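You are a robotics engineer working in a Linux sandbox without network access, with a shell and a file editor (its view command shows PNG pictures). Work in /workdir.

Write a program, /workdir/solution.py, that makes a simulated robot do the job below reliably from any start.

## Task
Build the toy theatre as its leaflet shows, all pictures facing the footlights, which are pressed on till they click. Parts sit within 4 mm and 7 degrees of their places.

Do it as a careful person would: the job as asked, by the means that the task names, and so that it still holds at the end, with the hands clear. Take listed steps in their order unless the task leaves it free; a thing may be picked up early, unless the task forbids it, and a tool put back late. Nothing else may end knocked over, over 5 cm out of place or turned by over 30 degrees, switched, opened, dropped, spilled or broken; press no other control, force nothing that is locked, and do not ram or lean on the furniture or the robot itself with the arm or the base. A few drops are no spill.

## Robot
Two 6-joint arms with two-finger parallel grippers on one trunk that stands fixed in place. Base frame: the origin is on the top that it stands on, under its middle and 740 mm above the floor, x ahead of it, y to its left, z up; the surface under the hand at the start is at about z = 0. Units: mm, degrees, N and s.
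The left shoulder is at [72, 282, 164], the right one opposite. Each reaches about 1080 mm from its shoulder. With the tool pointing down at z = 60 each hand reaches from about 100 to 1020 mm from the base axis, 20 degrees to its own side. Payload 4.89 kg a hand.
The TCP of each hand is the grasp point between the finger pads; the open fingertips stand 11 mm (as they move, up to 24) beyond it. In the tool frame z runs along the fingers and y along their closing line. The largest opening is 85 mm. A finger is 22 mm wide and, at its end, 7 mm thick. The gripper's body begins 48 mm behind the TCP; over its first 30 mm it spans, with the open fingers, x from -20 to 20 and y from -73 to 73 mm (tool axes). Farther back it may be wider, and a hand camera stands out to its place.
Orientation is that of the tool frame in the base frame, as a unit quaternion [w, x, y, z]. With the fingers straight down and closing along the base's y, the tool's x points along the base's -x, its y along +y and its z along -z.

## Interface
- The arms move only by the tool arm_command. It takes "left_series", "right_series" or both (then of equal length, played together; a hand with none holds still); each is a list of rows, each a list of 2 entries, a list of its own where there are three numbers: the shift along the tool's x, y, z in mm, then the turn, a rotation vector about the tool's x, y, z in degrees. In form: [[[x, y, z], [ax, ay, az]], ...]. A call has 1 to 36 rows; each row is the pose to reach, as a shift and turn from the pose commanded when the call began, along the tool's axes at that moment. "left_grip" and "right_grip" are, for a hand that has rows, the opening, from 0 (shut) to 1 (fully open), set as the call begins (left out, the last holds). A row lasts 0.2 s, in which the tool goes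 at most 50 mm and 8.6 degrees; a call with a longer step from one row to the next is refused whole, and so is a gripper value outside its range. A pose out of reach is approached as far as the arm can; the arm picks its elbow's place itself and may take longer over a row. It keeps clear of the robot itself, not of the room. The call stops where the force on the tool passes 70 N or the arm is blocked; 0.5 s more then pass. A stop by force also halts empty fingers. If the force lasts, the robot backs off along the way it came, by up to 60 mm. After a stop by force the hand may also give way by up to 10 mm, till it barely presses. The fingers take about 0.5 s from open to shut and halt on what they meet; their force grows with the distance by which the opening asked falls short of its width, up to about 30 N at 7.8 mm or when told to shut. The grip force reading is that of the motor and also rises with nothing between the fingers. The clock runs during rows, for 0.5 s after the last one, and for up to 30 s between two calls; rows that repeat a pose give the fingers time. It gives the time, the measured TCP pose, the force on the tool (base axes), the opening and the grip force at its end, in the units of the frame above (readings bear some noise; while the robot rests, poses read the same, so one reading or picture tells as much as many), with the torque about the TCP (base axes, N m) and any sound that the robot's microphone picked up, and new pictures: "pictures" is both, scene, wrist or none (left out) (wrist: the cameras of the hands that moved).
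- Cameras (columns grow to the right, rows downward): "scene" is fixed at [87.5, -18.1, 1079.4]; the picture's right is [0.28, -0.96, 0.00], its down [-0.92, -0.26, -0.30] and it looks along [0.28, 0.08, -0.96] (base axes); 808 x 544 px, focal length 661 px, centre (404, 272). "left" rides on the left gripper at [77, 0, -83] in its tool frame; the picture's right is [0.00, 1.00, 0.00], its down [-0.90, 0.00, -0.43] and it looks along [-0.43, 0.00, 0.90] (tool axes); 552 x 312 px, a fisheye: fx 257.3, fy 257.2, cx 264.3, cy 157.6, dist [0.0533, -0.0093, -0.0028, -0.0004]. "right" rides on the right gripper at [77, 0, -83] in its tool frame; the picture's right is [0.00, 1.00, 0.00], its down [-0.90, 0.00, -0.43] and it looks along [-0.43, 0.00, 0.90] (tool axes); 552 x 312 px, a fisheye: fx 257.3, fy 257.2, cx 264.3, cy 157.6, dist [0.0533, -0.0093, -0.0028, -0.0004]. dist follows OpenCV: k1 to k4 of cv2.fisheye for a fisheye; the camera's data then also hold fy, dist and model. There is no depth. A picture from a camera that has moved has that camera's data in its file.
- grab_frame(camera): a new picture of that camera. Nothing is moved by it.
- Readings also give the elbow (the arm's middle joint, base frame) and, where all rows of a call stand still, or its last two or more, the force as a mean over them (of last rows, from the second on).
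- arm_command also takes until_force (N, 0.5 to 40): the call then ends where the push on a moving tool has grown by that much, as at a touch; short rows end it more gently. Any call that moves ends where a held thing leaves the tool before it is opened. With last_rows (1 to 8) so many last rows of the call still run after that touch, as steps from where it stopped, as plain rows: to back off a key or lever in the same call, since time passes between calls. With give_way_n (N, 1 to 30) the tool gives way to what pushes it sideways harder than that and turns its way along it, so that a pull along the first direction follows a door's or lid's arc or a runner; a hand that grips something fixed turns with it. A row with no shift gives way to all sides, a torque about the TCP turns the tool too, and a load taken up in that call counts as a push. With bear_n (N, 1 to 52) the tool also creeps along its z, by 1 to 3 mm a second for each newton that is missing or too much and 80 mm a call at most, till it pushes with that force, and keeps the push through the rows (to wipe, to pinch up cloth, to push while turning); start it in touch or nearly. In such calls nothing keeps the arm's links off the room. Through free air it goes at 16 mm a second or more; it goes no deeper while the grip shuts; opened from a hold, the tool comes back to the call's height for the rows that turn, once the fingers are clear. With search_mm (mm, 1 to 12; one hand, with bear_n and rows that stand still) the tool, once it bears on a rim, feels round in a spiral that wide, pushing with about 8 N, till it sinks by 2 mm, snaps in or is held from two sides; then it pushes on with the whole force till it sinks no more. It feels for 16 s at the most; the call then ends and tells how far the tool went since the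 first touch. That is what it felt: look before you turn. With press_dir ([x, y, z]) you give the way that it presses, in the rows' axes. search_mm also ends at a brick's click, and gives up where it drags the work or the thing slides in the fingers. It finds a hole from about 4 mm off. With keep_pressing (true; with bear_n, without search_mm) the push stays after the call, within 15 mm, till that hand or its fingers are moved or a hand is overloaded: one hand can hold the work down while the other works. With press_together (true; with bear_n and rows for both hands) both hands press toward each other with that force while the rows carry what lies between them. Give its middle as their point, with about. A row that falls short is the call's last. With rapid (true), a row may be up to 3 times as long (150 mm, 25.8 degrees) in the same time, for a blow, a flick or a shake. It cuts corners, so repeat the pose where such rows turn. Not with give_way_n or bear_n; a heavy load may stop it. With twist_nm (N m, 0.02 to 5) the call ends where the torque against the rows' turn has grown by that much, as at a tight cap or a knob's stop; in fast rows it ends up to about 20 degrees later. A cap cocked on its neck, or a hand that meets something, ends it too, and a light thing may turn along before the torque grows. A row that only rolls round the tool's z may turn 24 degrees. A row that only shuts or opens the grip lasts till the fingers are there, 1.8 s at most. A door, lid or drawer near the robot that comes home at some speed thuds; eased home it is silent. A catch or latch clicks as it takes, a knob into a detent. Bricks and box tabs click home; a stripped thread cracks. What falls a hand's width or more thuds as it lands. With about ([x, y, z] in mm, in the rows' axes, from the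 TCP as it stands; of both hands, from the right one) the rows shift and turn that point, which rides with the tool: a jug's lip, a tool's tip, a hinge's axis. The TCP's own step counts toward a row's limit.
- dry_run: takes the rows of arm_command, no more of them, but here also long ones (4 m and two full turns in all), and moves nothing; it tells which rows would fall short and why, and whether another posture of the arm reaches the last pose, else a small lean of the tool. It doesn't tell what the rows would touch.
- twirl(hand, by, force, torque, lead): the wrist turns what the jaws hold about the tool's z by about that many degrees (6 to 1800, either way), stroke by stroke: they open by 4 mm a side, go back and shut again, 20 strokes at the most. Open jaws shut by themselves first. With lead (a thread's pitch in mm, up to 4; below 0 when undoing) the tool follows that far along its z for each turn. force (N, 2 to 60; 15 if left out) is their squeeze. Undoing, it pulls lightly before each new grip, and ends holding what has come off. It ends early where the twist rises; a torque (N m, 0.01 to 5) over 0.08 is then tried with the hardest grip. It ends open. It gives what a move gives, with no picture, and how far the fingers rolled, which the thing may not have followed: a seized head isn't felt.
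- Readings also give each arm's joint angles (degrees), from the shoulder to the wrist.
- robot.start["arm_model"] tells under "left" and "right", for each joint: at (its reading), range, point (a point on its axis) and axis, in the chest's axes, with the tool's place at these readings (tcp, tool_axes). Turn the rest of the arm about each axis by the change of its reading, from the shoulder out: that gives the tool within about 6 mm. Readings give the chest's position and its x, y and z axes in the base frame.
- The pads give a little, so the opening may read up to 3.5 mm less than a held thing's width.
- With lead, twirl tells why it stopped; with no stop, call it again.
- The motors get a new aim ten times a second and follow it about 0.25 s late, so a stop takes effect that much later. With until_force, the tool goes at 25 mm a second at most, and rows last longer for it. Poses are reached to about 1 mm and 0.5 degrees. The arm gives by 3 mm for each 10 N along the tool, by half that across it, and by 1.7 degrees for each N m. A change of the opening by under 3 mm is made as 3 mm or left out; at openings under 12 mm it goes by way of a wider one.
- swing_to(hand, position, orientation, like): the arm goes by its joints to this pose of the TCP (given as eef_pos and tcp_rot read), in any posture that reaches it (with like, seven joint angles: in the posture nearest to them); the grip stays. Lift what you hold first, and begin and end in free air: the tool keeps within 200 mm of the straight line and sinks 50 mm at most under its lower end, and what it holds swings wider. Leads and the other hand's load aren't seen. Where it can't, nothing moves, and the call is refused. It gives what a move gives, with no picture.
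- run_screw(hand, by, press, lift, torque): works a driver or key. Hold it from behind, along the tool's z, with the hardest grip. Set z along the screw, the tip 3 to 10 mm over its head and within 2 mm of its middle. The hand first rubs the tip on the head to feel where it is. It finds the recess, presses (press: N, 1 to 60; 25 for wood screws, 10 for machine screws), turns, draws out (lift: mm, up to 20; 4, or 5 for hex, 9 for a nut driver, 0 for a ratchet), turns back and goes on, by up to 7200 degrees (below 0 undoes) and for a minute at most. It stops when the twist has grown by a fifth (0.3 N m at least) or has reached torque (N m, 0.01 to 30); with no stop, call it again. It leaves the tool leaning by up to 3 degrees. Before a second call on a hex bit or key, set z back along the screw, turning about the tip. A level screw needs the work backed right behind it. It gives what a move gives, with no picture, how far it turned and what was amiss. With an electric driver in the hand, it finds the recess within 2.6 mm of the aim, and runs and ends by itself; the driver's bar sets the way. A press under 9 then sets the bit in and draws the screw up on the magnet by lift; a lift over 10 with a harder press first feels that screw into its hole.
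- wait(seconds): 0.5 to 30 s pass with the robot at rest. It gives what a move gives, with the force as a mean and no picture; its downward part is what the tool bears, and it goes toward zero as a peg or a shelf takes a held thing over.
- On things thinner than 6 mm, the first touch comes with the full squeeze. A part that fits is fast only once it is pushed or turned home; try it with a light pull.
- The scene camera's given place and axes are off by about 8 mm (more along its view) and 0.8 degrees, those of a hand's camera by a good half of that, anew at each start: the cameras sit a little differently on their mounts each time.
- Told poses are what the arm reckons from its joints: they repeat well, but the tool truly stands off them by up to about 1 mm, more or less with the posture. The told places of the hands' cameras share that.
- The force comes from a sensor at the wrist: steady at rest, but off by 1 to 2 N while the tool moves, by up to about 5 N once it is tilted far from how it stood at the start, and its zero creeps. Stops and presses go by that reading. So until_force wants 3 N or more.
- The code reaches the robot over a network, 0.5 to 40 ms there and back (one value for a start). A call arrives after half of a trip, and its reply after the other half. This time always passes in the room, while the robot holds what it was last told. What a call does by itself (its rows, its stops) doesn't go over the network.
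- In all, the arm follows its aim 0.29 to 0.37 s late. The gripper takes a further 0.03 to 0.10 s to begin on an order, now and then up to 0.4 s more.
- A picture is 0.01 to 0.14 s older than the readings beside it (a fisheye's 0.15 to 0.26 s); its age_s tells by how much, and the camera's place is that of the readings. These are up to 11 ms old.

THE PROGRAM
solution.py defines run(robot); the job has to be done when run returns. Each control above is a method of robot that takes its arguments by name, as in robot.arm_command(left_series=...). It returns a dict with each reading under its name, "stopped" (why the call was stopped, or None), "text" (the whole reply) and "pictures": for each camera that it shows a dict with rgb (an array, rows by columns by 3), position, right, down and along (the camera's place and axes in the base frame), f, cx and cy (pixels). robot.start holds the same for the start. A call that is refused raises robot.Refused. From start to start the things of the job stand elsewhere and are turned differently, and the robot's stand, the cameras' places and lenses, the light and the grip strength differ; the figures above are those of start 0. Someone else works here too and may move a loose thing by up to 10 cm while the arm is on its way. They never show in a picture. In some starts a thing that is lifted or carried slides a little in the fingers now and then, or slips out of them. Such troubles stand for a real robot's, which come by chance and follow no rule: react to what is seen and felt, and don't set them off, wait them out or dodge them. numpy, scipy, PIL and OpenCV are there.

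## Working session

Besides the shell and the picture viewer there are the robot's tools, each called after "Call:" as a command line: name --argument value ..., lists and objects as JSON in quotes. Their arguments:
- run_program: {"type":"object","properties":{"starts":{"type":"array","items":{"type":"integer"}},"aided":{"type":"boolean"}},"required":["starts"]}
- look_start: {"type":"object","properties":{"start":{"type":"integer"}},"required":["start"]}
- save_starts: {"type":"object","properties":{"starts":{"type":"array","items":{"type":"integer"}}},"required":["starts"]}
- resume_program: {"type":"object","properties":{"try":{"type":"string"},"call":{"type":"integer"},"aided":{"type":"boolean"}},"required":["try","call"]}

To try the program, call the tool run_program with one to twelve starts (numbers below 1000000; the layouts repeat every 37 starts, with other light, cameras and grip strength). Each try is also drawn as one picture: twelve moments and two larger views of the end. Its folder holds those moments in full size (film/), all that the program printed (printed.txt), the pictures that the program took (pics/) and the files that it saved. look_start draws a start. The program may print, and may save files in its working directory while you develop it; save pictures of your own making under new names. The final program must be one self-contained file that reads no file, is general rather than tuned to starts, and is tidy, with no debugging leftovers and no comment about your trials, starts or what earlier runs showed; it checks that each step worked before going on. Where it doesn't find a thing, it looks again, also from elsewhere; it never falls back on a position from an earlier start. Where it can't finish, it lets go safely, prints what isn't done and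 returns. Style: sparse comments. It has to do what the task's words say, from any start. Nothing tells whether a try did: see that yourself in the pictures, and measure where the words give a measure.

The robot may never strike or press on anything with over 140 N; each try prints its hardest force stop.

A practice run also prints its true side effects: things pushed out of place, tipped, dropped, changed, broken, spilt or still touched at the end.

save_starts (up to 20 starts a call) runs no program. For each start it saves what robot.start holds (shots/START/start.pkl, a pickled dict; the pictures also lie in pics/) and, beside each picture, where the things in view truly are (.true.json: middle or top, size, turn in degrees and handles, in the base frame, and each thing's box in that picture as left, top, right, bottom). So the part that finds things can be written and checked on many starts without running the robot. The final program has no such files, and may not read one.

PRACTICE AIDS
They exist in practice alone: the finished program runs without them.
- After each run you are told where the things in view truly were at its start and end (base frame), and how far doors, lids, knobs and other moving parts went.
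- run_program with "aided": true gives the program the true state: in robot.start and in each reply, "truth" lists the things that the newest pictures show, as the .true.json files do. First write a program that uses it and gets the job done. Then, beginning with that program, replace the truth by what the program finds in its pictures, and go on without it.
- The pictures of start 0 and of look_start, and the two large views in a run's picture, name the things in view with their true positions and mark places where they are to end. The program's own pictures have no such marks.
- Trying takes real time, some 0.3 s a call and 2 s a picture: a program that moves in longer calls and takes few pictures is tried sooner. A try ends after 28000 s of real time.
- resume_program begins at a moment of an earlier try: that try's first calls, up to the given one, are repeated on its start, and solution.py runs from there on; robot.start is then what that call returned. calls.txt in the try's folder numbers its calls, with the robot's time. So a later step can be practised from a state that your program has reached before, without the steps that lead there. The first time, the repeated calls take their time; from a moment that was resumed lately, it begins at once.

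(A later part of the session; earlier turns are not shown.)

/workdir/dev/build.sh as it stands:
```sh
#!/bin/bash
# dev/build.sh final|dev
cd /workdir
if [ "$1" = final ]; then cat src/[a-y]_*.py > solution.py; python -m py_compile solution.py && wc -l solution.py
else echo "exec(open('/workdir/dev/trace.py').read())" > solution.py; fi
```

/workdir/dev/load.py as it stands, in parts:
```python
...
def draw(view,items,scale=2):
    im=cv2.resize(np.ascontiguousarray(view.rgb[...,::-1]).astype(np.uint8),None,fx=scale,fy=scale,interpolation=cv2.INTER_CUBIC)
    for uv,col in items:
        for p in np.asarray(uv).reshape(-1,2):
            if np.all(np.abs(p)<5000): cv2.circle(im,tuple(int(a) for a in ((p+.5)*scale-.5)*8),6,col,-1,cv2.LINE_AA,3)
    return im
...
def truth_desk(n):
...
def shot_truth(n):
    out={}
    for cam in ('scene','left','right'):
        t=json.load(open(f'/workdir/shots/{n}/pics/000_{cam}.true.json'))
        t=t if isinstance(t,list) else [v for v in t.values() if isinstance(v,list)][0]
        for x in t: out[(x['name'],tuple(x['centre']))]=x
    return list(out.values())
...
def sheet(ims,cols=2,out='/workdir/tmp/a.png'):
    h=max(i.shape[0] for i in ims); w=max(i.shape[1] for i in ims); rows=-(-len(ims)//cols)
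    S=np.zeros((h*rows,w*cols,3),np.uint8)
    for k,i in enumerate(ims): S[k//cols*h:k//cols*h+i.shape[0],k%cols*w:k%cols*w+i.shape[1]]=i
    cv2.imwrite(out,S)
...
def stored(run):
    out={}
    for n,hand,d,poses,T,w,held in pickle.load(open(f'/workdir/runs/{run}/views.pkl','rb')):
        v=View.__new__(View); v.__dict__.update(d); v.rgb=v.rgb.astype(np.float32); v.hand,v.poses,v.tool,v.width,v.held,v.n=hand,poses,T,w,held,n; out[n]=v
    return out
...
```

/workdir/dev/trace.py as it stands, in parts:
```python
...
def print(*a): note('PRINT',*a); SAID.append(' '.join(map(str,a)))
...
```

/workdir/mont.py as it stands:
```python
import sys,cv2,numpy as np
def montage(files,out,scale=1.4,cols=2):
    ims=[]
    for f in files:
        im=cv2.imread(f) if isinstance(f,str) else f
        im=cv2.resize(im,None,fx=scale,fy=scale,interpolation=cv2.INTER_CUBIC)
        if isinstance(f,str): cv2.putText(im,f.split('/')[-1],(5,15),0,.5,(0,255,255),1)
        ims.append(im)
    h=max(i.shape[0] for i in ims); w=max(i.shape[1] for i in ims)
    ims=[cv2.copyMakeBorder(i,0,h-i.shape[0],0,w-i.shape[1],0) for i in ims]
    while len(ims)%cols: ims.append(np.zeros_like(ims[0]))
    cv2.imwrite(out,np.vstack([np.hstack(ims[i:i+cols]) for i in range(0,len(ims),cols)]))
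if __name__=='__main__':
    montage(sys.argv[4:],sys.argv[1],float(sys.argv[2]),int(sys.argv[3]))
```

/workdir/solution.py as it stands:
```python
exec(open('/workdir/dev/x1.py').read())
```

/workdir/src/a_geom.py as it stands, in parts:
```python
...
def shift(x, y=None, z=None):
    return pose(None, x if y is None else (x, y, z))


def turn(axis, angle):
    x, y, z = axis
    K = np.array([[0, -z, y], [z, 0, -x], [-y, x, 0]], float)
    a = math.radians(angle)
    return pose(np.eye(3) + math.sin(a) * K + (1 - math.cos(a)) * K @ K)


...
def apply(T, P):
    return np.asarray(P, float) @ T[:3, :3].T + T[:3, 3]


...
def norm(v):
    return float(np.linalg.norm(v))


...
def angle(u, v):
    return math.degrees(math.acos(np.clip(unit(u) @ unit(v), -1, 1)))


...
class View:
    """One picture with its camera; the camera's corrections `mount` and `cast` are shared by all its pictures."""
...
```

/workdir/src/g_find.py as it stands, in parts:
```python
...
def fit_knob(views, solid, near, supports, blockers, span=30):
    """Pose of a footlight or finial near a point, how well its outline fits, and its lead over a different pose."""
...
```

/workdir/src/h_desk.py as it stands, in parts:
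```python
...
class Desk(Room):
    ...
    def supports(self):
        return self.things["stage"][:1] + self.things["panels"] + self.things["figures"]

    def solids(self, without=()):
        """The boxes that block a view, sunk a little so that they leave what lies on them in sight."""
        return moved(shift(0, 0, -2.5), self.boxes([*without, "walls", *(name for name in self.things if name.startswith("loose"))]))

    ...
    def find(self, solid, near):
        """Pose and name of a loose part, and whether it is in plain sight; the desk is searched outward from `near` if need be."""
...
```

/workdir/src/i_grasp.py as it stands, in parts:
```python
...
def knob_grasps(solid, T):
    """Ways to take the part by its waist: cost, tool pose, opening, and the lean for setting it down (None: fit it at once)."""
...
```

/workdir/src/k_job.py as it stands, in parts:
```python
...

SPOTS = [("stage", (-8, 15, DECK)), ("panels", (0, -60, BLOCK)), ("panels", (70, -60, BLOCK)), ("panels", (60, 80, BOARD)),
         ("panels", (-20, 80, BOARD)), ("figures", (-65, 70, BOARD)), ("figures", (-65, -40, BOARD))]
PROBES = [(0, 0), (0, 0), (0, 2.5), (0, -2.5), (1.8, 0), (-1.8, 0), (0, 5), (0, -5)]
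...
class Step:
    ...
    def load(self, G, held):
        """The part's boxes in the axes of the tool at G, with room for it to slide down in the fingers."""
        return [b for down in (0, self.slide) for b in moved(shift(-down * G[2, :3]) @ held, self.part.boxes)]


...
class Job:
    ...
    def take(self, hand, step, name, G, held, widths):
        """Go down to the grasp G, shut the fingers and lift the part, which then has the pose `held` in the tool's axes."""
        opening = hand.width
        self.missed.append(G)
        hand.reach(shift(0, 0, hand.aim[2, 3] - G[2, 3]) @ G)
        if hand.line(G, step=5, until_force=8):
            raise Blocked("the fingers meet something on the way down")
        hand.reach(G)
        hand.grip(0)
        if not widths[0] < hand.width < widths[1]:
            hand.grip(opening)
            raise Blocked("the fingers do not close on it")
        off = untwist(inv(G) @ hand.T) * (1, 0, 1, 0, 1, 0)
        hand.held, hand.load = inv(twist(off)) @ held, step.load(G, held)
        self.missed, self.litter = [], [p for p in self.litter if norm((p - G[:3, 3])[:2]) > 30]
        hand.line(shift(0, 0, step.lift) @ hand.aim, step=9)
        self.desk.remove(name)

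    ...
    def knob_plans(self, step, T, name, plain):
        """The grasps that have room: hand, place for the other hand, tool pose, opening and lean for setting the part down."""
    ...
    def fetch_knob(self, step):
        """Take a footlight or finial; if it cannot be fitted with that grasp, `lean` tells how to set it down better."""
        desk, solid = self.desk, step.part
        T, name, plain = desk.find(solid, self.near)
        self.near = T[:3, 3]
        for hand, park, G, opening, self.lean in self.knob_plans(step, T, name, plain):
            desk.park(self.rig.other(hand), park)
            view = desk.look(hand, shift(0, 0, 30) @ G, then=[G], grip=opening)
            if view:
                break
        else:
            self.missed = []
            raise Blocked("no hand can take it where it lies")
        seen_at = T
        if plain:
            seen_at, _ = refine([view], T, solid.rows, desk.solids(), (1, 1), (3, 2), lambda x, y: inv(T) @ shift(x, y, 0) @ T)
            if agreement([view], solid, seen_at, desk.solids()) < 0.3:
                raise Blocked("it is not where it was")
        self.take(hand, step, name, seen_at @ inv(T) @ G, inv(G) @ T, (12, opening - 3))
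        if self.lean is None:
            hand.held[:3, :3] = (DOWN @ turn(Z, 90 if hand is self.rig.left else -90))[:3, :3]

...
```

```bash
cd /workdir && cat dev/load.py dev/trace.py dev/x1.py dev/t4.py; ls runs | tail -30
```

```text
import glob,pickle,sys
sys.path.insert(0,'/workdir')
for _f in sorted(glob.glob('/workdir/src/[a-y]_*.py')):
    exec(compile(open(_f).read(),_f,'exec'),globals())
from mont import montage
class Fake:
    def __init__(s,n): s.start=pickle.load(open(f'/workdir/shots/{n}/start.pkl','rb'))
def jpath(h,G):
    q0,q1=h.ik(h.T),h.ik(G)
    n=2
    while True:
        P=[h.fk(q0+(q1-q0)*i/n) for i in range(n+1)]
        d=[untwist(inv(a)@b) for a,b in zip(P,P[1:])]
        if max(norm(x[:3]) for x in d)<45 and max(norm(x[3:]) for x in d)<8: return P[1:]
        n+=1
CAM=pose(np.column_stack([[0,1,0],[-.9026,0,-.4305],[-.4305,0,.9026]]),(77,0,-83))
def eye_pose(target,az,el,d):
    R=down((0,0,0),az,-(90-el-25.5)); C=R@CAM
    return shift(np.array(target)-C[:3,2]*d-C[:3,3])@R
CAP=[1500]
class Spy:
    """Logs calls to calls.log and keeps replies with pictures."""
    def __init__(s,robot):
        s._r=robot; s.start={'arm_model':Fake(1).start['arm_model'],**robot.start}; s.Refused=robot.Refused; s.n=0; s.f=open('calls.log','w'); s.keep=[]; s.t=0
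    def __getattr__(s,name):
        fn=getattr(s._r,name)
        def call(**k):
            if getattr(s,'t',0)-s.start.get('time',0)>CAP[0]: raise RuntimeError('dev time cap')
            try: r=fn(**k); s.t=r.get('time',s.t) if name!='dry_run' else s.t
            except s.Refused as e:
                s.f.write(f'REFUSED {name} {e}\n'); s.f.flush(); raise
            if name!='dry_run':
                s.n+=1
                o={a:(f"{len(b)}r {np.round(b[-1],1).ravel().tolist()}" if a.endswith('series') else b) for a,b in k.items()}
                hs=[h for h in('left','right') if h+'_series' in k] or ['left']
                t=' '.join(f"{r.get(h+'_eef_pos')} w{r.get(h+'_width')} F{r.get(h+'_wrist_force')} M{r.get(h+'_moment')}" for h in hs)
                known=('left_','right_','chest','time','left joints','right joints')
                extra=' ; '.join(l for l in r['text'].split('\n') if not l.startswith(known))
                s.f.write(f"{s.n} t{r.get('time')} {name[:4]} {o} -> {t} {extra}\n"); s.f.flush()
            elif 'fall short' in r['text']: s.f.write('DRY '+r['text'][:300].replace('\n',' ')+'\n'); s.f.flush()
            return r
        return call
def draw(view,items,scale=2):
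    im=cv2.resize(np.ascontiguousarray(view.rgb[...,::-1]).astype(np.uint8),None,fx=scale,fy=scale,interpolation=cv2.INTER_CUBIC)
    for uv,col in items:
        for p in np.asarray(uv).reshape(-1,2):
            if np.all(np.abs(p)<5000): cv2.circle(im,tuple(int(a) for a in ((p+.5)*scale-.5)*8),6,col,-1,cv2.LINE_AA,3)
    return im
def leaflet_boxes(T):
    return [box((0,-210,-3),(297,210,0),T@turn(Y,-55)), box((60,-210,0),(180,210,80),T), box((175,-900,0),(400,900,1200),T), box((-900,-900,0),(400,-620,1200),T)]
def truth_desk(n):
    job=Job(FakeRobot(n)); d=job.desk; t={x['name']:x for x in shot_truth(n)}
    P=lambda x: flat(*x['centre'][:2],x['yaw']+90)
    A=P(t['waves panel'])@shift(105,60,0); B=P(t['sailing boat figure'])@shift(-25,20,0)
    for name,T in zip(BASES,(P(t['theatre stage']),A,B)): d.put(name,T,BASES[name][4])
    for name,(part,rack,place) in STORED.items(): d.put(name,d.poses[rack]@shift(*place,9),part.boxes,rack)
    d.put('leaflet',flat(A[0,3]+159,A[1,3]-330,0),LEAFLET); back,right=A[0,3]+331,B[1,3]-325
    d.things["walls"]=[box((back,-1200,0),(back+300,1200,1200)),box((-900,right-300,0),(back,right,1200))]; d.travel=150.
    if 'theatre header' in t: d.put('loose header',laid(P(t['theatre header']),d.supports()),HEADER.boxes)
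    for h in job.hands: setq(h,h.ik(PARKS[h.name][0]))
    return job
import json
def shot_truth(n):
    out={}
    for cam in ('scene','left','right'):
        t=json.load(open(f'/workdir/shots/{n}/pics/000_{cam}.true.json'))
        t=t if isinstance(t,list) else [v for v in t.values() if isinstance(v,list)][0]
        for x in t: out[(x['name'],tuple(x['centre']))]=x
    return list(out.values())
def setq(h,q):
    T=h.fk(q); x,y,z,w=Rotation.from_matrix(T[:3,:3]).as_quat(); L=h.rig.last
    L[h.name+'_joint angles']=np.insert(q,2,0); L[h.name+'_eef_pos']=T[:3,3]; L[h.name+'_tcp_rot']=[w,x,y,z]; h.aim=T
def sheet(ims,cols=2,out='/workdir/tmp/a.png'):
    h=max(i.shape[0] for i in ims); w=max(i.shape[1] for i in ims); rows=-(-len(ims)//cols)
    S=np.zeros((h*rows,w*cols,3),np.uint8)
    for k,i in enumerate(ims): S[k//cols*h:k//cols*h+i.shape[0],k%cols*w:k%cols*w+i.shape[1]]=i
    cv2.imwrite(out,S)
def replay(run):
    """rig + views (with .tag,.hand) of a data-collection run"""
    D=pickle.load(open(f'/workdir/runs/{run}/data.pkl','rb')); rig=Rig(Fake(1)); V=[]
    for d in D['data']:
        h=getattr(rig,d['hand']); o=rig.other(h); setq(rig.left,d['ql']); setq(rig.right,d['qr'])
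        rig.last[h.name+'_width']=d['w']; rig.last[o.name+'_width']=d['wo']; rig.last['pictures']={h.name:d['pic']}
        v=h.view(); v.tag=d['tag']; v.hand=h.name; V.append(v)
    return rig,V,D
RUNS=[f'012_start{s}' for s in (0,2,7,9,13,15,17,18,26,33)]
def stored(run):
    out={}
    for n,hand,d,poses,T,w,held in pickle.load(open(f'/workdir/runs/{run}/views.pkl','rb')):
        v=View.__new__(View); v.__dict__.update(d); v.rgb=v.rgb.astype(np.float32); v.hand,v.poses,v.tool,v.width,v.held,v.n=hand,poses,T,w,held,n; out[n]=v
    return out
class FakeRobot(Fake):
    class Refused(Exception): pass
def offline(run,call):
    """a job restored from a snapshot, arms parked, for planning tests"""
    job=Job(FakeRobot(1)); S=pickle.loads(pickle.load(open(f'/workdir/runs/{run}/snaps.pkl','rb'))[call]); d=job.desk
    d.things,d.poses,d.shapes,d.under=S['things'],S['poses'],S['shapes'],S['under']; d.travel=150.; d.count=itertools.count(1000)
    d.leads={s:S['leads'][s.name] for s in d.leads}; job.todo=job.todo[-S['todo']:]
    for h in job.hands: setq(h,h.ik(PARKS[h.name][0]))
    return job
def face(v,T,ys,zs,k=3,x=0):
    u,w=np.meshgrid(np.arange(*ys,1/k),np.arange(*zs,1/k)); return np.clip(v.sample(v.project(apply(T,np.dstack([x+0*u,u,w]))))[...,::-1],0,255).astype(np.uint8)[::-1]
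# dev wrapper: logs what the job does into calls.log, keeps views + state snapshots
exec(open('/workdir/dev/load.py').read())
import builtins,traceback,time
LOG=[None]; STORE=[]; JOB=[None]
def note(*a): LOG[0].f.write('# '+' '.join(map(str,a))+'\n'); LOG[0].f.flush()
def print(*a): note('PRINT',*a); SAID.append(' '.join(map(str,a)))
SAID=[]
def fmt(x):
    if isinstance(x,np.ndarray) and x.shape==(4,4): return f"T({x[0,3]:.1f},{x[1,3]:.1f},{x[2,3]:.1f}|y{yaw_of(x):.1f} t{angle(x[:3,2],Z):.0f})"
    if isinstance(x,np.ndarray): return str(x.round(2)) if x.size<8 else 'arr'
    if isinstance(x,(float,np.floating)): return f'{x:.2f}'
    if isinstance(x,(tuple,list)): return '['+' '.join(map(fmt,x))+']' if not(len(x) and isinstance(x[0],View)) and len(x)<7 else f'{len(x)}v'
    if hasattr(x,'name'): return x.name
    if isinstance(x,(str,int,bool,type(None))): return str(x)
    return '.'
DEPTH=[0]
def spy(owner,name,nargs=2,quiet=False,enter=False):
    f=owner[name] if isinstance(owner,dict) else getattr(owner,name); skip=0 if isinstance(owner,dict) else 1
    def g(*a,**k):
        if enter: note('>',name,*map(fmt,a[skip:skip+nargs]))
        DEPTH[0]+=quiet
        try: r=f(*a,**k)
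        finally: DEPTH[0]-=quiet
        if not DEPTH[0] and not enter: note(name,*map(fmt,a[skip:skip+nargs]),'=>',fmt(r))
        return r
    owner.__setitem__(name,g) if isinstance(owner,dict) else setattr(owner,name,g)
G_=globals()
spy(G_,'refine',2); spy(G_,'settle',2,True); spy(G_,'fit_knob',3,True); spy(G_,'agreement',2); spy(G_,'calibrate',1); spy(G_,'painted_side',1); spy(G_,'match',0)
spy(Desk,'fit_header',2,True); spy(Desk,'find',1); spy(Desk,'confirm',2); spy(Desk,'refit',2,True); spy(G_,'coverage',2); spy(Desk,'relocate',2,enter=True); spy(Desk,'park',0,enter=False) if 0 else None
for n_,k_ in(('take',4),('insert',2),('set_aside',3),('back_off',0)): spy(Job,n_,k_,enter=True)
_notice=Desk.notice
def notice(self,views,*a):
    _notice(self,views,*a); note('leads',*[s.name[:2]+':'+','.join(f"({T[0,3]:.0f},{T[1,3]:.0f}){k:.2f}" for k,T,n in L[:7]) for s,L in self.leads.items()])
Desk.notice=notice
_go=Room.go
def go_(self,hand,goal,*a,**k):
    r=_go(self,hand,goal,*a,**k)
    if not r: note('NOWAY',hand.name,fmt(goal))
    return r
Room.go=go_
_view=Hand.view
def view_(self):
    v=_view(self)
    if not STORE or STORE[-1][0]!=LOG[0].n:
        w=copy.copy(v); w.rgb=v.rgb.astype(np.uint8); STORE.append((LOG[0].n,self.name,w.__dict__,dict(JOB[0].desk.poses),self.T,self.width,self.held.copy()))
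    return v
Hand.view=view_
_line=Hand.play
def play_(self,poses,*a,**k):
    r=_line(self,poses,*a,**k); j=JOB[0]
    if self.load and ('until_force' in k or 'bear_n' in k) and j.todo and 'stage' in j.desk.poses:
        note('   err',untwist(inv(j.desk.poses['stage']@j.todo[0].seat)@self.T@self.held).round(1).tolist())
    return r
Hand.play=play_
SNAP={}
def snapshot(job):
    d=job.desk; sol=lambda s:s.name
    SNAP[LOG[0].n]=pickle.dumps(dict(things=d.things,poses=d.poses,shapes=d.shapes,under=d.under,leads={s.name:v for s,v in d.leads.items()},todo=len(job.todo),
        hands={h.name:(h.mount,h.cast,h.aim,h.load,h.held) for h in job.hands}))
    note('SNAP',job.todo[0].name,'at call',LOG[0].n)
def restore(job,path,call):
    S=pickle.loads(pickle.load(open(path+'/snaps.pkl','rb'))[call]); d=job.desk
    d.things,d.poses,d.shapes,d.under=S['things'],S['poses'],S['shapes'],S['under']; d.travel=150.; d.count=itertools.count(1000)
    d.leads={s:S['leads'][s.name] for s in d.leads}; job.todo=job.todo[-S['todo']:]
    for h in job.hands: h.mount[:],h.cast[:],h.aim,h.load,h.held=S['hands'][h.name]; h.unloaded=h.force
    d.survey=lambda:None
_do=Job.do
def do_(self,step):
    snapshot(self); pickle.dump(SNAP,open('snaps.pkl','wb')); return _do(self,step)
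Job.do=do_
_init=Job.__init__
SETUP=[lambda job:None]
def init_(self,robot): _init(self,robot); JOB[0]=self; SETUP[0](self)
Job.__init__=init_
_run=run
def run(robot):
    LOG[0]=Spy(robot)
    try: _run(LOG[0])
    except Exception: note(traceback.format_exc()); SAID.append(traceback.format_exc()[-100:])
    finally:
        pickle.dump(STORE,open('views.pkl','wb'))
        builtins.print(' | '.join(s for s in SAID if not s.endswith('in place'))[-160:])
exec(open('/workdir/dev/trace.py').read())
import builtins
def run(robot):
    LOG[0]=Spy(robot); job=Job(LOG[0]); restore(job,'/workdir/runs/020_start14',301); d=job.desk; h=job.rig.left
    def tell(tag):
        t=[x for x in job.rig.last.get('truth',[]) if 'finial' in x['name'] or 'towel' in x['name']]
        builtins.print(tag,[(x['name'][:6],[round(c) for c in x['centre']]) for x in t if x['centre'][2]<100])
    try:
        p=np.array([655,430,15.])
        for az,el,r in ((0,35,200),(-45,35,200),(-90,35,220),(30,40,200),(0,75,220),(-70,20,220)):
            v=d.look(h,looking_at(p,az,el,r)); tell(f'{az},{el} {bool(v)}')
        d.go(h,down((640,430,110)),grip=50); h.line(down((640,430,40)),step=8,until_force=6); builtins.print(h.T[:3,3].round(),h.force)
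        h.grip(0); builtins.print('w',h.width)
        for z in (90,140,200,260):
            h.line(down((640,430,z)),step=10,look=True); h.view(); job.rig.call('grab_frame',camera='scene'); tell(f'z{z} F{h.force}')
        h.line(down((640,430,45)),step=10); h.grip(50); h.line(down((640,430,140)),step=10,look=True); h.view(); tell('back')
    finally: pickle.dump(STORE,open('views.pkl','wb'))
exec(open('/workdir/dev/load.py').read())
def creases(views, blockers):
    total,count=0.,0.
    for view in views:
        (r,b,light),shown=plan_view(view,20,blockers)
        light=light.astype(np.float32)
        edge=np.abs(cv2.GaussianBlur(light,(0,0),1)-cv2.GaussianBlur(light,(0,0),3))>0.025
        shown=shown*(np.linalg.norm(PLAN-view.T[:2,3],axis=2)<0.9*view.T[2,3])
        total=total+shown*edge; count=count+shown
    return total/np.maximum(count,1)
ims=[]
for run,call,ns in (('020_start14',301,range(302,315)),('019_start17',313,range(314,325)),('020_start14',23,range(11)),('019_start4',23,range(11))):
    V=stored(run); vs=[V[n] for n in ns if n in V]; job=offline(run,call); d=job.desk
    c=creases(vs,d.solids())
    P=np.dstack([PLAN,5+0*PLAN[...,0]]).reshape(-1,3)
    free=distance(P,d.boxes([n for n in d.things if n.startswith('loose')])).reshape(c.shape)>12
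    s=ndimage.gaussian_filter(c*free,18)
    i=np.unravel_index(s.argmax(),s.shape); print(run,PLAN[i],s.max().round(2),[(PLAN[k].tolist(),s[k].round(2)) for k in peaks(s,.1)])
    ims+=[np.dstack([np.clip(x*255,0,255).astype(np.uint8)]*3)[::-1,::-1] for x in (c*(free*.7+.3),s*2)]
sheet(ims,2)
015_start15
016_start15
017_start15
018_start0
018_start15
018_start18
018_start24
018_start26
018_start31
018_start4
018_start7
019_start17
019_start24
019_start26
019_start3
019_start4
019_start5
019_start6
019_start7
020_start10
020_start11
020_start12
020_start14
020_start16
020_start19
020_start20
020_start22
020_start3
020_start8
021_start14
```

```bash
cd /workdir && dev/build.sh final
```

```text
1746 solution.py
```

Call:
run_program --starts '[23,25]'

```text
start 23: the program ran to its end; ended at 878 s after 467 calls; force stops 0; side effects: none; picture: runs/022_start23/film.png
truly, at the start (base frame, mm): theatre stage middle [320.0, 48.0, 14.0], turned -91.0 degrees; waves panel middle [291.0, 279.0, 27.0], turned -90.0 degrees; sailing boat figure middle [394.0, -280.0, 44.0], turned -87.0 degrees; whale figure middle [388.0, -180.0, 37.0], turned -87.0 degrees; lighthouse figure middle [461.0, -216.0, 58.0], turned -87.0 degrees; houses panel middle [361.0, 279.0, 41.0], turned -90.0 degrees; fir tree figure middle [465.0, -286.0, 59.0], turned -87.0 degrees; clock tower figure middle [456.0, -146.0, 60.0], turned -87.0 degrees; hills panel middle [431.0, 279.0, 54.0], turned -90.0 degrees; sky panel middle [503.0, 279.0, 68.0], turned -90.0 degrees; pillar middle [400.0, -374.0, 77.0], turned -87.0 degrees; finial middle [198.0, 357.0, 16.0], turned 177.0 degrees; pillar middle [470.0, -370.0, 77.0], turned -87.0 degrees; finial middle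 [263.0, 371.0, 25.0], turned 175.0 degrees; theatre header middle [214.0, -296.0, 29.0], turned 29.0 degrees; footlight middle [153.0, 144.0, 9.0], turned 61.0 degrees
truly, at the end (base frame, mm): theatre stage middle [376.0, 32.0, 14.0], turned -93.0 degrees; waves panel middle [324.0, 35.0, 25.0], turned -93.0 degrees; sailing boat figure middle [347.0, 73.0, 42.0], turned -93.0 degrees; whale figure middle [345.0, 7.0, 35.0], turned -93.0 degrees; lighthouse figure middle [365.0, -32.0, 56.0], turned -93.0 degrees; houses panel middle [391.0, 32.0, 39.0], turned -93.0 degrees; fir tree figure middle [414.0, 90.0, 57.0], turned -92.0 degrees; clock tower figure middle [412.0, 36.0, 58.0], turned -93.0 degrees; hills panel middle [435.0, 30.0, 52.0], turned -93.0 degrees; sky panel middle [458.0, 28.0, 66.0], turned -93.0 degrees; pillar middle [302.0, 133.0, 75.0], turned -93.0 degrees; finial middle [302.0, 133.0, 148.0], turned -80.0 degrees; pillar middle [293.0, -62.0, 75.0], turned -92.0 degrees; finial middle [294.0, -61.0, 148.0], turned -68.0 degrees; theatre header middle [298.0, 36.0, 146.0], turned -93.0 degrees; footlight middle [294.0, -4.0, 29.0], turned -31.0 degrees
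footlight 1: in place
footlight 2: in place
waves: in place
whale: in place
boat: in place
houses: in place
lighthouse: in place
hills: in place
clock tower: in place
fir tree: in place
sky: in place
pillar 1: in place
pillar 2: in place
header: in place
finial 1: in place
finial 2: in place
The theatre is built.

start 25: the program ran to its end; ended at 362 s after 93 calls; force stops 0; side effects: none; picture: runs/022_start25/film.png
truly, at the start (base frame, mm): theatre stage middle [323.0, 37.0, 14.0], turned -94.0 degrees; waves panel middle [291.0, 279.0, 27.0], turned -90.0 degrees; sailing boat figure middle [396.0, -285.0, 44.0], turned -90.0 degrees; whale figure middle [396.0, -186.0, 37.0], turned -90.0 degrees; lighthouse figure middle [466.0, -225.0, 58.0], turned -90.0 degrees; houses panel middle [361.0, 279.0, 41.0], turned -90.0 degrees; fir tree figure middle [466.0, -295.0, 59.0], turned -90.0 degrees; clock tower figure middle [465.0, -155.0, 60.0], turned -90.0 degrees; hills panel middle [431.0, 279.0, 54.0], turned -90.0 degrees; sky panel middle [503.0, 279.0, 68.0], turned -90.0 degrees; pillar middle [397.0, -380.0, 77.0], turned -90.0 degrees; finial middle [202.0, 278.0, 16.0], turned -178.0 degrees; pillar middle [467.0, -380.0, 77.0], turned -90.0 degrees; finial middle [399.0, 491.0, 25.0], turned -161.0 degrees; theatre header middle [298.0, -210.0, 30.0], turned 73.0 degrees; footlight middle [265.0, 344.0, 18.0], turned -144.0 degrees
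truly, at the end (base frame, mm): theatre stage middle [323.0, 37.0, 14.0], turned -94.0 degrees; waves panel middle [291.0, 279.0, 27.0], turned -90.0 degrees; sailing boat figure middle [396.0, -285.0, 44.0], turned -90.0 degrees; whale figure middle [396.0, -186.0, 37.0], turned -90.0 degrees; lighthouse figure middle [466.0, -225.0, 58.0], turned -90.0 degrees; houses panel middle [361.0, 279.0, 41.0], turned -90.0 degrees; fir tree figure middle [466.0, -295.0, 59.0], turned -90.0 degrees; clock tower figure middle [465.0, -155.0, 60.0], turned -90.0 degrees; hills panel middle [431.0, 279.0, 54.0], turned -90.0 degrees; sky panel middle [503.0, 279.0, 68.0], turned -90.0 degrees; pillar middle [397.0, -380.0, 77.0], turned -90.0 degrees; finial middle [202.0, 278.0, 16.0], turned -178.0 degrees; pillar middle [467.0, -380.0, 77.0], turned -90.0 degrees; finial middle [399.0, 491.0, 25.0], turned -161.0 degrees; theatre header middle [298.0, -210.0, 30.0], turned 73.0 degrees; footlight middle [265.0, 344.0, 18.0], turned -144.0 degrees
footlight 1: no hand can take it where it lies
footlight 1: no hand can take it where it lies
footlight 1: no hand can take it where it lies
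footlight 1: no hand can take it where it lies
footlight 1: no hand can take it where it lies
footlight 1: no hand can take it where it lies
Stopped: no hand can take it where it lies. Not done: footlight 1, footlight 2, waves, whale, boat, houses, lighthouse, hills, clock tower, fir tree, sky, pillar 1, pillar 2, header, finial 1, finial 2.
```

View /workdir/runs/022_start25/film.png

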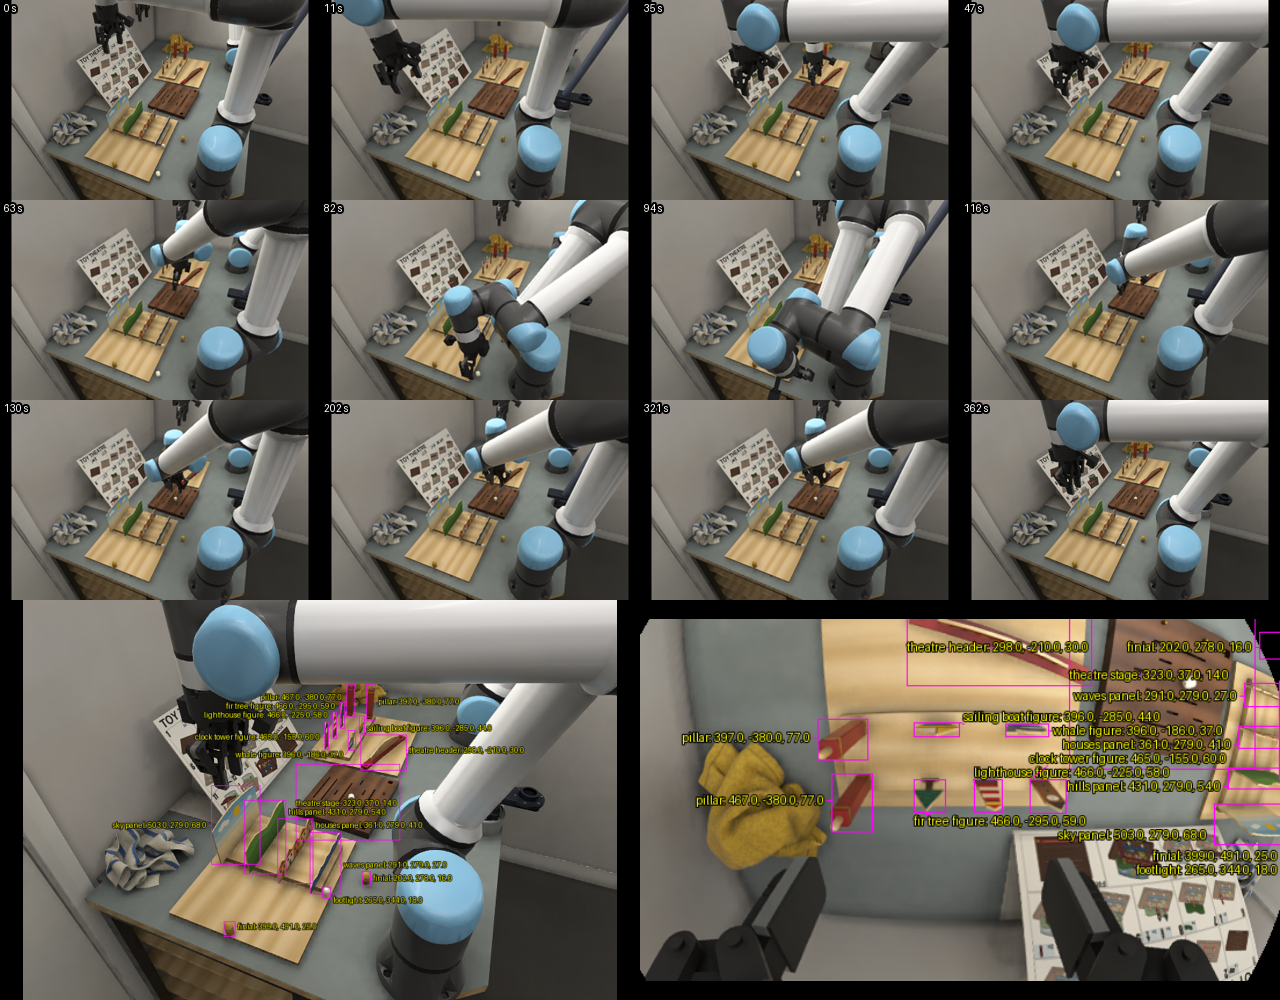

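```bash
cd /workdir && ls runs/022_start25 runs/022_start25/pics | head -80; tail -30 runs/022_start25/calls.txt | cut -c1-200; python -c "
exec(open('dev/load.py').read())
for x in shot_truth(25):
    if 'foot' in x['name'] or 'fini' in x['name']: print(x)
"; cat dev/plan.py
```

```text
runs/022_start25:
calls.txt
film
film.png
pics
printed.txt
solution.py

runs/022_start25/pics:
000_left.json
000_left.png
000_right.json
000_right.png
000_scene.json
000_scene.png
004_right.json
004_right.png
007_right.json
007_right.png
011_left.json
011_left.png
014_left.json
014_left.png
016_left.json
016_left.png
018_left.json
018_left.png
021_left.json
021_left.png
026_right.json
026_right.png
028_right.json
028_right.png
031_right.json
031_right.png
033_right.json
033_right.png
040_left.json
040_left.png
042_left.json
042_left.png
045_left.json
045_left.png
047_left.json
047_left.png
056_left.json
056_left.png
061_left.json
061_left.png
066_left.json
066_left.png
082_left.json
082_left.png
084_left.json
084_left.png
089_left.json
089_left.png
091_left.json
091_left.png
095_left.json
095_left.png
097_left.json
097_left.png
101_left.json
101_left.png
103_left.json
103_left.png
107_left.json
107_left.png
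109_left.json
109_left.png
113_left.json
113_left.png
115_left.json
115_left.png
64 126.1 s arm_command
65 126.3 s dry_run
66 129.7 s arm_command
67 162.2 s arm_command
68 162.4 s dry_run
69 165.8 s arm_command
70 166.0 s dry_run
71 169.5 s arm_command
72 202.0 s arm_command
73 202.1 s dry_run
74 205.6 s arm_command
75 205.8 s dry_run
76 209.2 s arm_command
77 241.7 s arm_command
78 241.9 s dry_run
79 245.3 s arm_command
80 245.5 s dry_run
81 249.0 s arm_command
82 281.4 s arm_command
83 281.6 s dry_run
84 285.1 s arm_command
85 285.2 s dry_run
86 288.7 s arm_command
87 321.1 s arm_command
88 321.3 s dry_run
89 324.8 s arm_command
90 324.9 s dry_run
91 328.4 s arm_command
92 358.4 s dry_run
93 361.9 s arm_command
{'name': 'finial', 'centre': [202.0, 278.0, 16.0], 'size': [17.0, 17.0, 31.0], 'yaw': -178.0, 'tilt': 0, 'foot_top_z': [0.0, 31.0]}
{'name': 'finial', 'centre': [399.0, 491.0, 25.0], 'size': [17.0, 17.0, 31.0], 'yaw': -161.0, 'tilt': 0, 'foot_top_z': [9.0, 40.0]}
{'name': 'footlight', 'centre': [265.0, 344.0, 18.0], 'size': [16.0, 16.0, 17.0], 'yaw': -144.0, 'tilt': 0, 'foot_top_z': [9.0, 26.0]}
exec(open('/workdir/dev/load.py').read())
import time,multiprocessing as mp
def play(self,poses,grip=None,**k):
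    q=self.ik(poses[-1])
    if q is None: raise Blocked('IK')
    setq(self,q)
    if grip is not None: self.rig.last[self.name+'_width']=grip
Hand.play=play; Hand.view=lambda s:1; Desk.refit=lambda *a:1; Room.allowed=lambda *a:True
def take(self,hand,step,name,G,held,widths):
    hand.play([G],grip=sum(widths)/2); hand.held=held; hand.load=step.load(G,held); self.desk.remove(name); hand.line(shift(0,0,step.lift)@hand.aim)
Job.take=take
def one(n):
    t0=time.time(); job=truth_desk(n); d=job.desk; out=[]; L,R=job.hands
    steps=list(job.todo)
    def do(relay): steps.insert(k,relay); out.append('relay')
    job.do=do; k=-1
    while k<len(steps)-1:
        k+=1; step=steps[k]
        if step is job.todo[11] and 'relay' not in out: job.hand_over(step,job.todo[12].seat); step=steps[k]
        try:
            if step.part in KNOBS:
                ok=[]
                for h in (R,L):
                    d.park(job.rig.other(h)); setq(h,h.ik(PARKS[h.name][0])); h.rig.last[h.name+'_width']=16
                    for yaw in (-90,90,0,180) if h is L else (90,-90,0,180):
                        h.held=inv(down((0,0,25.7),yaw)); h.load=moved(h.held,step.part.boxes); at=lambda z: step.seat@shift(0,0,z)@inv(h.held)
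                        if d.fits(h,d.poses['stage']@at(0),d.gauge(h,26,load=[]),.5,4) and d.approach(h,'stage',at(step.depth+step.slide+5),at(0)): ok.append(f'{h.name[0]}{yaw}'); break
                    h.load=[]; setq(h,h.ik(PARKS[h.name][0]))
                if ok!=['r90','l-90']: out.append(step.name+':'+','.join(ok))
            else:
                if step.part is HEADER:
                    if 'loose header' not in d.poses: out.append('nohdr'); continue
                    T=d.poses['loose header']
                    for flip in (180,0):
                        d.put('loose header',T@turn(Z,flip),HEADER.boxes); d.find=lambda *a:(d.poses['loose header'],'loose header',True)
                        globals()['refine']=lambda v,T,*a,**k:(T,1)
                        for h in job.hands: h.load=[]; setq(h,h.ik(PARKS[h.name][0]))
                        try: job.fetch_header(step)
                        except Blocked as e: out.append(f'hdr{flip} {e}'); continue
                        h=L if L.load else R; at=lambda z: step.seat@shift(0,0,z)@inv(h.held)
                        out+=[f'hdr{flip}:{h.name[0]}/{angle(h.T[:3,2],-Z):.0f}']*(angle(h.T[:3,2],-Z)>7)
                        if not d.approach(h,'stage',at(step.depth+step.slide+5),at(0)): out.append(f'hdr{flip} noway')
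                else:
                    job.fetch_standing(step); h=L if L.load else R; at=lambda z: step.seat@shift(0,0,z)@inv(h.held)
                    lean=angle(h.T[:3,2],-Z); yaw=round(wrap(yaw_of(inv(h.held))+180)); own=STORED[step.name][1]=='panels'
                    if lean>1 or (h is L)!=own or yaw!=(-90 if own else 90): out.append(f'{step.name}:{h.name[0]}{yaw}/{lean:.0f}')
                    if not d.approach(h,'stage',at(step.depth+step.slide+5),at(0)): out.append(step.name+' NOWAY')
                h.play([d.poses['stage']@step.seat@shift(0,0,step.part.height+45-inv(h.held)[2,3])@inv(h.held)],grip=step.opening); h.load=[]
        except Blocked as e: out.append(f'{step.name}: {e}')
        for h in job.hands: h.load=[]
        d.remove('loose header') if step.part is HEADER else 0
        d.put(step.name,d.poses['stage']@step.seat,step.part.boxes,'stage')
    return f'{n} ({time.time()-t0:.0f}s) '+' | '.join(out)
if __name__=='__main__':
    with mp.Pool(2) as p:
        for l in p.imap(one,[int(a) for a in sys.argv[1:]] or range(37)): print(l)
```

```bash
cd /workdir && rm -f tmp/a.png && python -c "
import cv2,numpy as np
ims=[cv2.resize(cv2.imread(f'runs/022_start25/pics/{n}_left.png')[70:240,180:380],None,fx=2,fy=2,interpolation=cv2.INTER_CUBIC) for n in ('056','061','066','082','084','089')]
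cv2.imwrite('tmp/a.png',np.vstack([np.hstack(ims[:3]),np.hstack(ims[3:])]))
"; cat runs/022_start25/printed.txt | head
```

```text
footlight 1: no hand can take it where it lies
footlight 1: no hand can take it where it lies
footlight 1: no hand can take it where it lies
footlight 1: no hand can take it where it lies
footlight 1: no hand can take it where it lies
footlight 1: no hand can take it where it lies
Stopped: no hand can take it where it lies. Not done: footlight 1, footlight 2, waves, whale, boat, houses, lighthouse, hills, clock tower, fir tree, sky, pillar 1, pillar 2, header, finial 1, finial 2.
```

View /workdir/tmp/a.png

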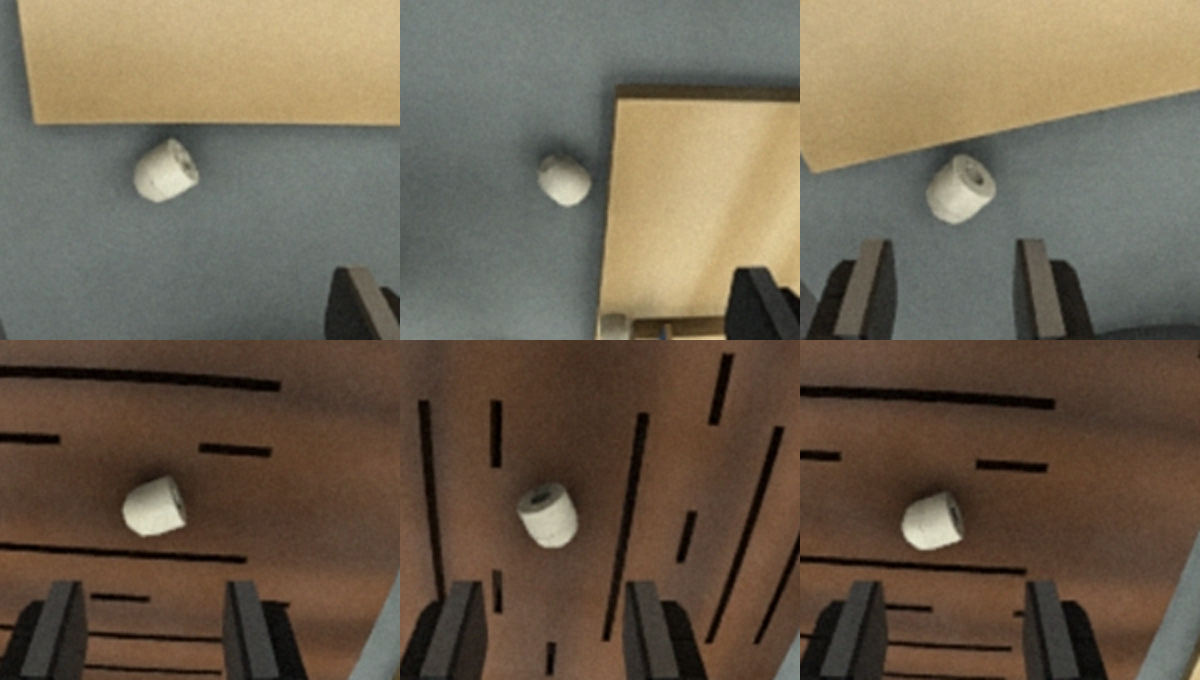

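```bash
cd /workdir && cat > dev/t5.py <<'E'
exec(open('/workdir/dev/load.py').read())
import time
from PIL import Image
def load(n):
    j=json.load(open(f'/workdir/runs/022_start25/pics/{n}_left.json')); return j
j=load('082'); print(j)
job=truth_desk(25); d=job.desk; h=job.rig.left
V=[]
for n in ('082','084'):
    j=load(n); j['rgb']=np.array(Image.open(f'/workdir/runs/022_start25/pics/{n}_left.png').convert('RGB')); V.append(View(j,h.mount,h.cast))
p=apply(d.poses['stage'],(-8,15,28))
T,fit,lead=fit_knob(V,FOOTLIGHT,p,d.supports(),d.solids()); print(T.round(2),angle(T[:3,2],Z),fit,lead)
for tilt in (100,105,110,115,120,130,139):
  for hd in (0,90,-90,180,60):
    R=turn(Z,hd)@turn(Y,tilt); P=apply(R,FOOTLIGHT.points); T=shift(p[0],p[1],20-P[:,2].min())@R
    o=knob_grasps(FOOTLIGHT,T); t=time.time()
    pl=next(job.knob_plans(job.todo[0],T,'x',True),None)
    print(tilt,hd,len(o),pl and (pl[0].name,pl[3],pl[4]),round(time.time()-t,1))
E
OMP_NUM_THREADS=1 python dev/t5.py
```

```text
{'position': [222.8, 54.9, 159.2], 'right': [0.0012, 1.0, 0.0009], 'down': [0.8176, -0.0015, 0.5758], 'along': [0.5758, 0.0, -0.8176], 'f': 257.3, 'cx': 264.3, 'cy': 157.6, 'fy': 257.2, 'dist': [0.0533, -0.0093, -0.0028, -0.0004], 'model': 'fisheye', 'age_s': 0.225}
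[[-0.0000e+00  1.0000e+00  1.0000e-02  3.0874e+02]
 [ 1.1000e-01  1.0000e-02 -9.9000e-01  6.0740e+01]
 [-9.9000e-01  0.0000e+00 -1.1000e-01  2.8900e+01]
 [ 0.0000e+00  0.0000e+00  0.0000e+00  1.0000e+00]] 96.59750442824863 0.4883563763510186 0.07699958483657743
100 0 5 ('left', 28.0, 65) 0.1
100 90 5 ('left', 28.0, 65) 0.1
100 -90 5 ('left', 28.0, 65) 0.1
100 180 5 ('left', 28.0, 65) 0.1
100 60 5 ('left', 28.0, 65) 0.1
105 0 3 ('left', 28.0, 65) 0.1
105 90 3 ('left', 28.0, 65) 0.1
105 -90 3 ('left', 28.0, 65) 0.1
105 180 3 ('left', 28.0, 65) 0.1
105 60 3 ('left', 28.0, 65) 0.1
110 0 1 ('left', 28.0, 65) 0.1
110 90 1 ('left', 28.0, 65) 0.1
110 -90 1 ('left', 28.0, 65) 0.1
110 180 1 ('left', 28.0, 65) 0.1
110 60 1 ('left', 28.0, 65) 0.1
115 0 30 ('left', 28.0, -5) 0.1
115 90 30 ('left', 28.0, 5) 0.1
115 -90 30 ('left', 28.0, 5) 0.1
115 180 30 ('left', 28.0, 5) 0.1
115 60 30 ('left', 28.0, 5) 0.1
120 0 28 ('left', 28.0, 65) 0.1
120 90 28 ('left', 28.0, 65) 0.1
120 -90 28 ('left', 28.0, 65) 0.1
120 180 28 ('left', 28.0, 65) 0.1
120 60 28 ('left', 28.0, 65) 0.1
130 0 25 ('left', 28.0, 5) 0.1
130 90 25 ('left', 28.0, 5) 0.1
130 -90 25 ('left', 28.0, 5) 0.1
130 180 25 ('left', 28.0, 5) 0.1
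130 60 25 ('left', 28.0, 5) 0.1
139 0 21 ('left', 28.0, 0) 0.1
139 90 21 ('left', 28.0, 0) 0.1
139 -90 21 ('left', 28.0, 0) 0.1
139 180 21 ('left', 28.0, 0) 0.1
139 60 21 ('left', 28.0, 0) 0.1
```

```bash
cd /workdir && cat >> dev/t5.py <<'E'
print('litter')
job.litter=[p]
for tilt in (90,100,105,110,115,139):
  for hd in (-90,):
    R=turn(Z,hd)@turn(Y,tilt); P=apply(R,FOOTLIGHT.points); T=shift(p[0],p[1],20-P[:,2].min())@R
    o=knob_grasps(FOOTLIGHT,T); t=time.time()
    pl=next(job.knob_plans(job.todo[0],T,'x',True),None)
    print(tilt,hd,len(o),pl and (pl[0].name,pl[3],pl[4]),round(time.time()-t,1))
E
sed -i 's/^for tilt in (100,105,110,115,120,130,139):/for tilt in ():/' dev/t5.py; OMP_NUM_THREADS=1 python dev/t5.py | tail -8
echo "exec(open('/workdir/dev/trace.py').read()); CAP[0]=170" > solution.py
```

```text
 [ 0.0000e+00  0.0000e+00  0.0000e+00  1.0000e+00]] 96.59750442824863 0.4883563763510186 0.07699958483657743
litter
90 -90 8 None 92.1
100 -90 5 None 90.7
105 -90 3 None 85.3
110 -90 1 None 88.9
115 -90 30 None 94.9
139 -90 21 None 98.4
```

Call:
run_program --starts '[25]'

```text
start 25: the program ran to its end; ended at 201 s after 73 calls; force stops 0; side effects: none; picture: runs/023_start25/film.png
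truly, at the start (base frame, mm): theatre stage middle [323.0, 37.0, 14.0], turned -94.0 degrees; waves panel middle [291.0, 279.0, 27.0], turned -90.0 degrees; sailing boat figure middle [396.0, -285.0, 44.0], turned -90.0 degrees; whale figure middle [396.0, -186.0, 37.0], turned -90.0 degrees; lighthouse figure middle [466.0, -225.0, 58.0], turned -90.0 degrees; houses panel middle [361.0, 279.0, 41.0], turned -90.0 degrees; fir tree figure middle [466.0, -295.0, 59.0], turned -90.0 degrees; clock tower figure middle [465.0, -155.0, 60.0], turned -90.0 degrees; hills panel middle [431.0, 279.0, 54.0], turned -90.0 degrees; sky panel middle [503.0, 279.0, 68.0], turned -90.0 degrees; pillar middle [397.0, -380.0, 77.0], turned -90.0 degrees; finial middle [202.0, 278.0, 16.0], turned -178.0 degrees; pillar middle [467.0, -380.0, 77.0], turned -90.0 degrees; finial middle [399.0, 491.0, 25.0], turned -161.0 degrees; theatre header middle [298.0, -210.0, 30.0], turned 73.0 degrees; footlight middle [265.0, 344.0, 18.0], turned -144.0 degrees
truly, at the end (base frame, mm): theatre stage middle [323.0, 37.0, 14.0], turned -94.0 degrees; waves panel middle [291.0, 279.0, 27.0], turned -90.0 degrees; sailing boat figure middle [396.0, -285.0, 44.0], turned -90.0 degrees; whale figure middle [396.0, -186.0, 37.0], turned -90.0 degrees; lighthouse figure middle [466.0, -225.0, 58.0], turned -90.0 degrees; houses panel middle [361.0, 279.0, 41.0], turned -90.0 degrees; fir tree figure middle [466.0, -295.0, 59.0], turned -90.0 degrees; clock tower figure middle [465.0, -155.0, 60.0], turned -90.0 degrees; hills panel middle [431.0, 279.0, 54.0], turned -90.0 degrees; sky panel middle [503.0, 279.0, 68.0], turned -90.0 degrees; pillar middle [397.0, -380.0, 77.0], turned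 -90.0 degrees; finial middle [202.0, 278.0, 16.0], turned -178.0 degrees; pillar middle [467.0, -380.0, 77.0], turned -90.0 degrees; finial middle [399.0, 491.0, 25.0], turned -161.0 degrees; theatre header middle [298.0, -210.0, 30.0], turned 73.0 degrees; footlight middle [265.0, 344.0, 18.0], turned -144.0 degrees
 it lies | footlight 1: no hand can take it where it lies | tattr(self.robot, name)(**arguments)
  File "<string>", line 28, in call
RuntimeError: dev time cap
```

```bash
cd /workdir && python - <<'E'
import re
s=open('src/k_job.py').read()
s=s.replace('''("panels", (60, 80, BOARD)),
         ("panels", (-20, 80, BOARD)), ("figures"''','''("panels", (60, 100, BOARD)),
         ("panels", (-20, 100, BOARD)), ("figures"''')
s=s.replace('''        self.missed, self.litter = [], [p for p in self.litter if norm((p - G[:3, 3])[:2]) > 30]
''','''        self.missed = []
''')
s=s.replace('''        T, name, plain = desk.find(solid, self.near)
        self.near = T[:3, 3]
''','''        T, name, plain = desk.find(solid, self.near)
        self.near, self.litter = T[:3, 3], [p for p in self.litter if norm((p - T[:3, 3])[:2]) > 60]
''')
open('src/k_job.py','w').write(s)
E
python -c "
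exec(open('dev/load.py').read())
for n in range(37):
    t=shot_truth(n); k=[x for x in t if x['name'] in('finial','footlight')]
    A=[x for x in t if x['name']=='waves panel'][0]
    print(n,len(k),A['centre'][:2],[(x['name'][:3],x['centre'],x['tilt']) for x in k if x['centre'][0]>540])
" | awk 'NF'
cat > dev/t6.py <<'E'
exec(open('/workdir/dev/load.py').read())
V=stored('021_start14'); print(list(V))
sheet([draw(V[n],[],1) for n in V],3)
E
rm -f tmp/a.png; python dev/t6.py
```

```text
0 3 [291.0, 379.0] []
1 3 [291.0, 279.0] []
2 3 [291.0, 229.0] [('foo', [577.0, 377.0, 9.0], 0)]
3 3 [291.0, 279.0] []
4 3 [291.0, 379.0] []
5 3 [241.0, 229.0] []
6 3 [291.0, 279.0] []
7 3 [291.0, 279.0] []
8 3 [291.0, 279.0] []
9 3 [291.0, 229.0] []
10 3 [291.0, 279.0] []
11 2 [291.0, 279.0] []
12 3 [291.0, 279.0] []
13 3 [291.0, 279.0] []
14 3 [291.0, 279.0] []
15 3 [291.0, 379.0] []
16 3 [291.0, 279.0] []
17 3 [291.0, 279.0] [('fin', [654.0, 462.0, 17.0], 16)]
18 3 [191.0, 329.0] []
19 3 [291.0, 279.0] []
20 3 [291.0, 279.0] []
21 3 [291.0, 379.0] []
22 3 [291.0, 279.0] []
23 3 [291.0, 279.0] []
24 3 [291.0, 279.0] []
25 3 [291.0, 279.0] []
26 3 [291.0, 279.0] [('fin', [579.0, 424.0, 8.0], 87)]
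27 3 [241.0, 279.0] []
28 3 [191.0, 229.0] []
29 3 [238.0, 375.0] []
30 3 [291.0, 279.0] []
31 3 [291.0, 279.0] []
32 3 [291.0, 279.0] []
33 3 [291.0, 279.0] [('fin', [573.0, 466.0, 16.0], 0)]
34 3 [291.0, 279.0] []
35 3 [291.0, 229.0] []
36 3 [291.0, 379.0] []
[1, 2, 3, 4, 5, 9, 11, 13, 15, 19]
```

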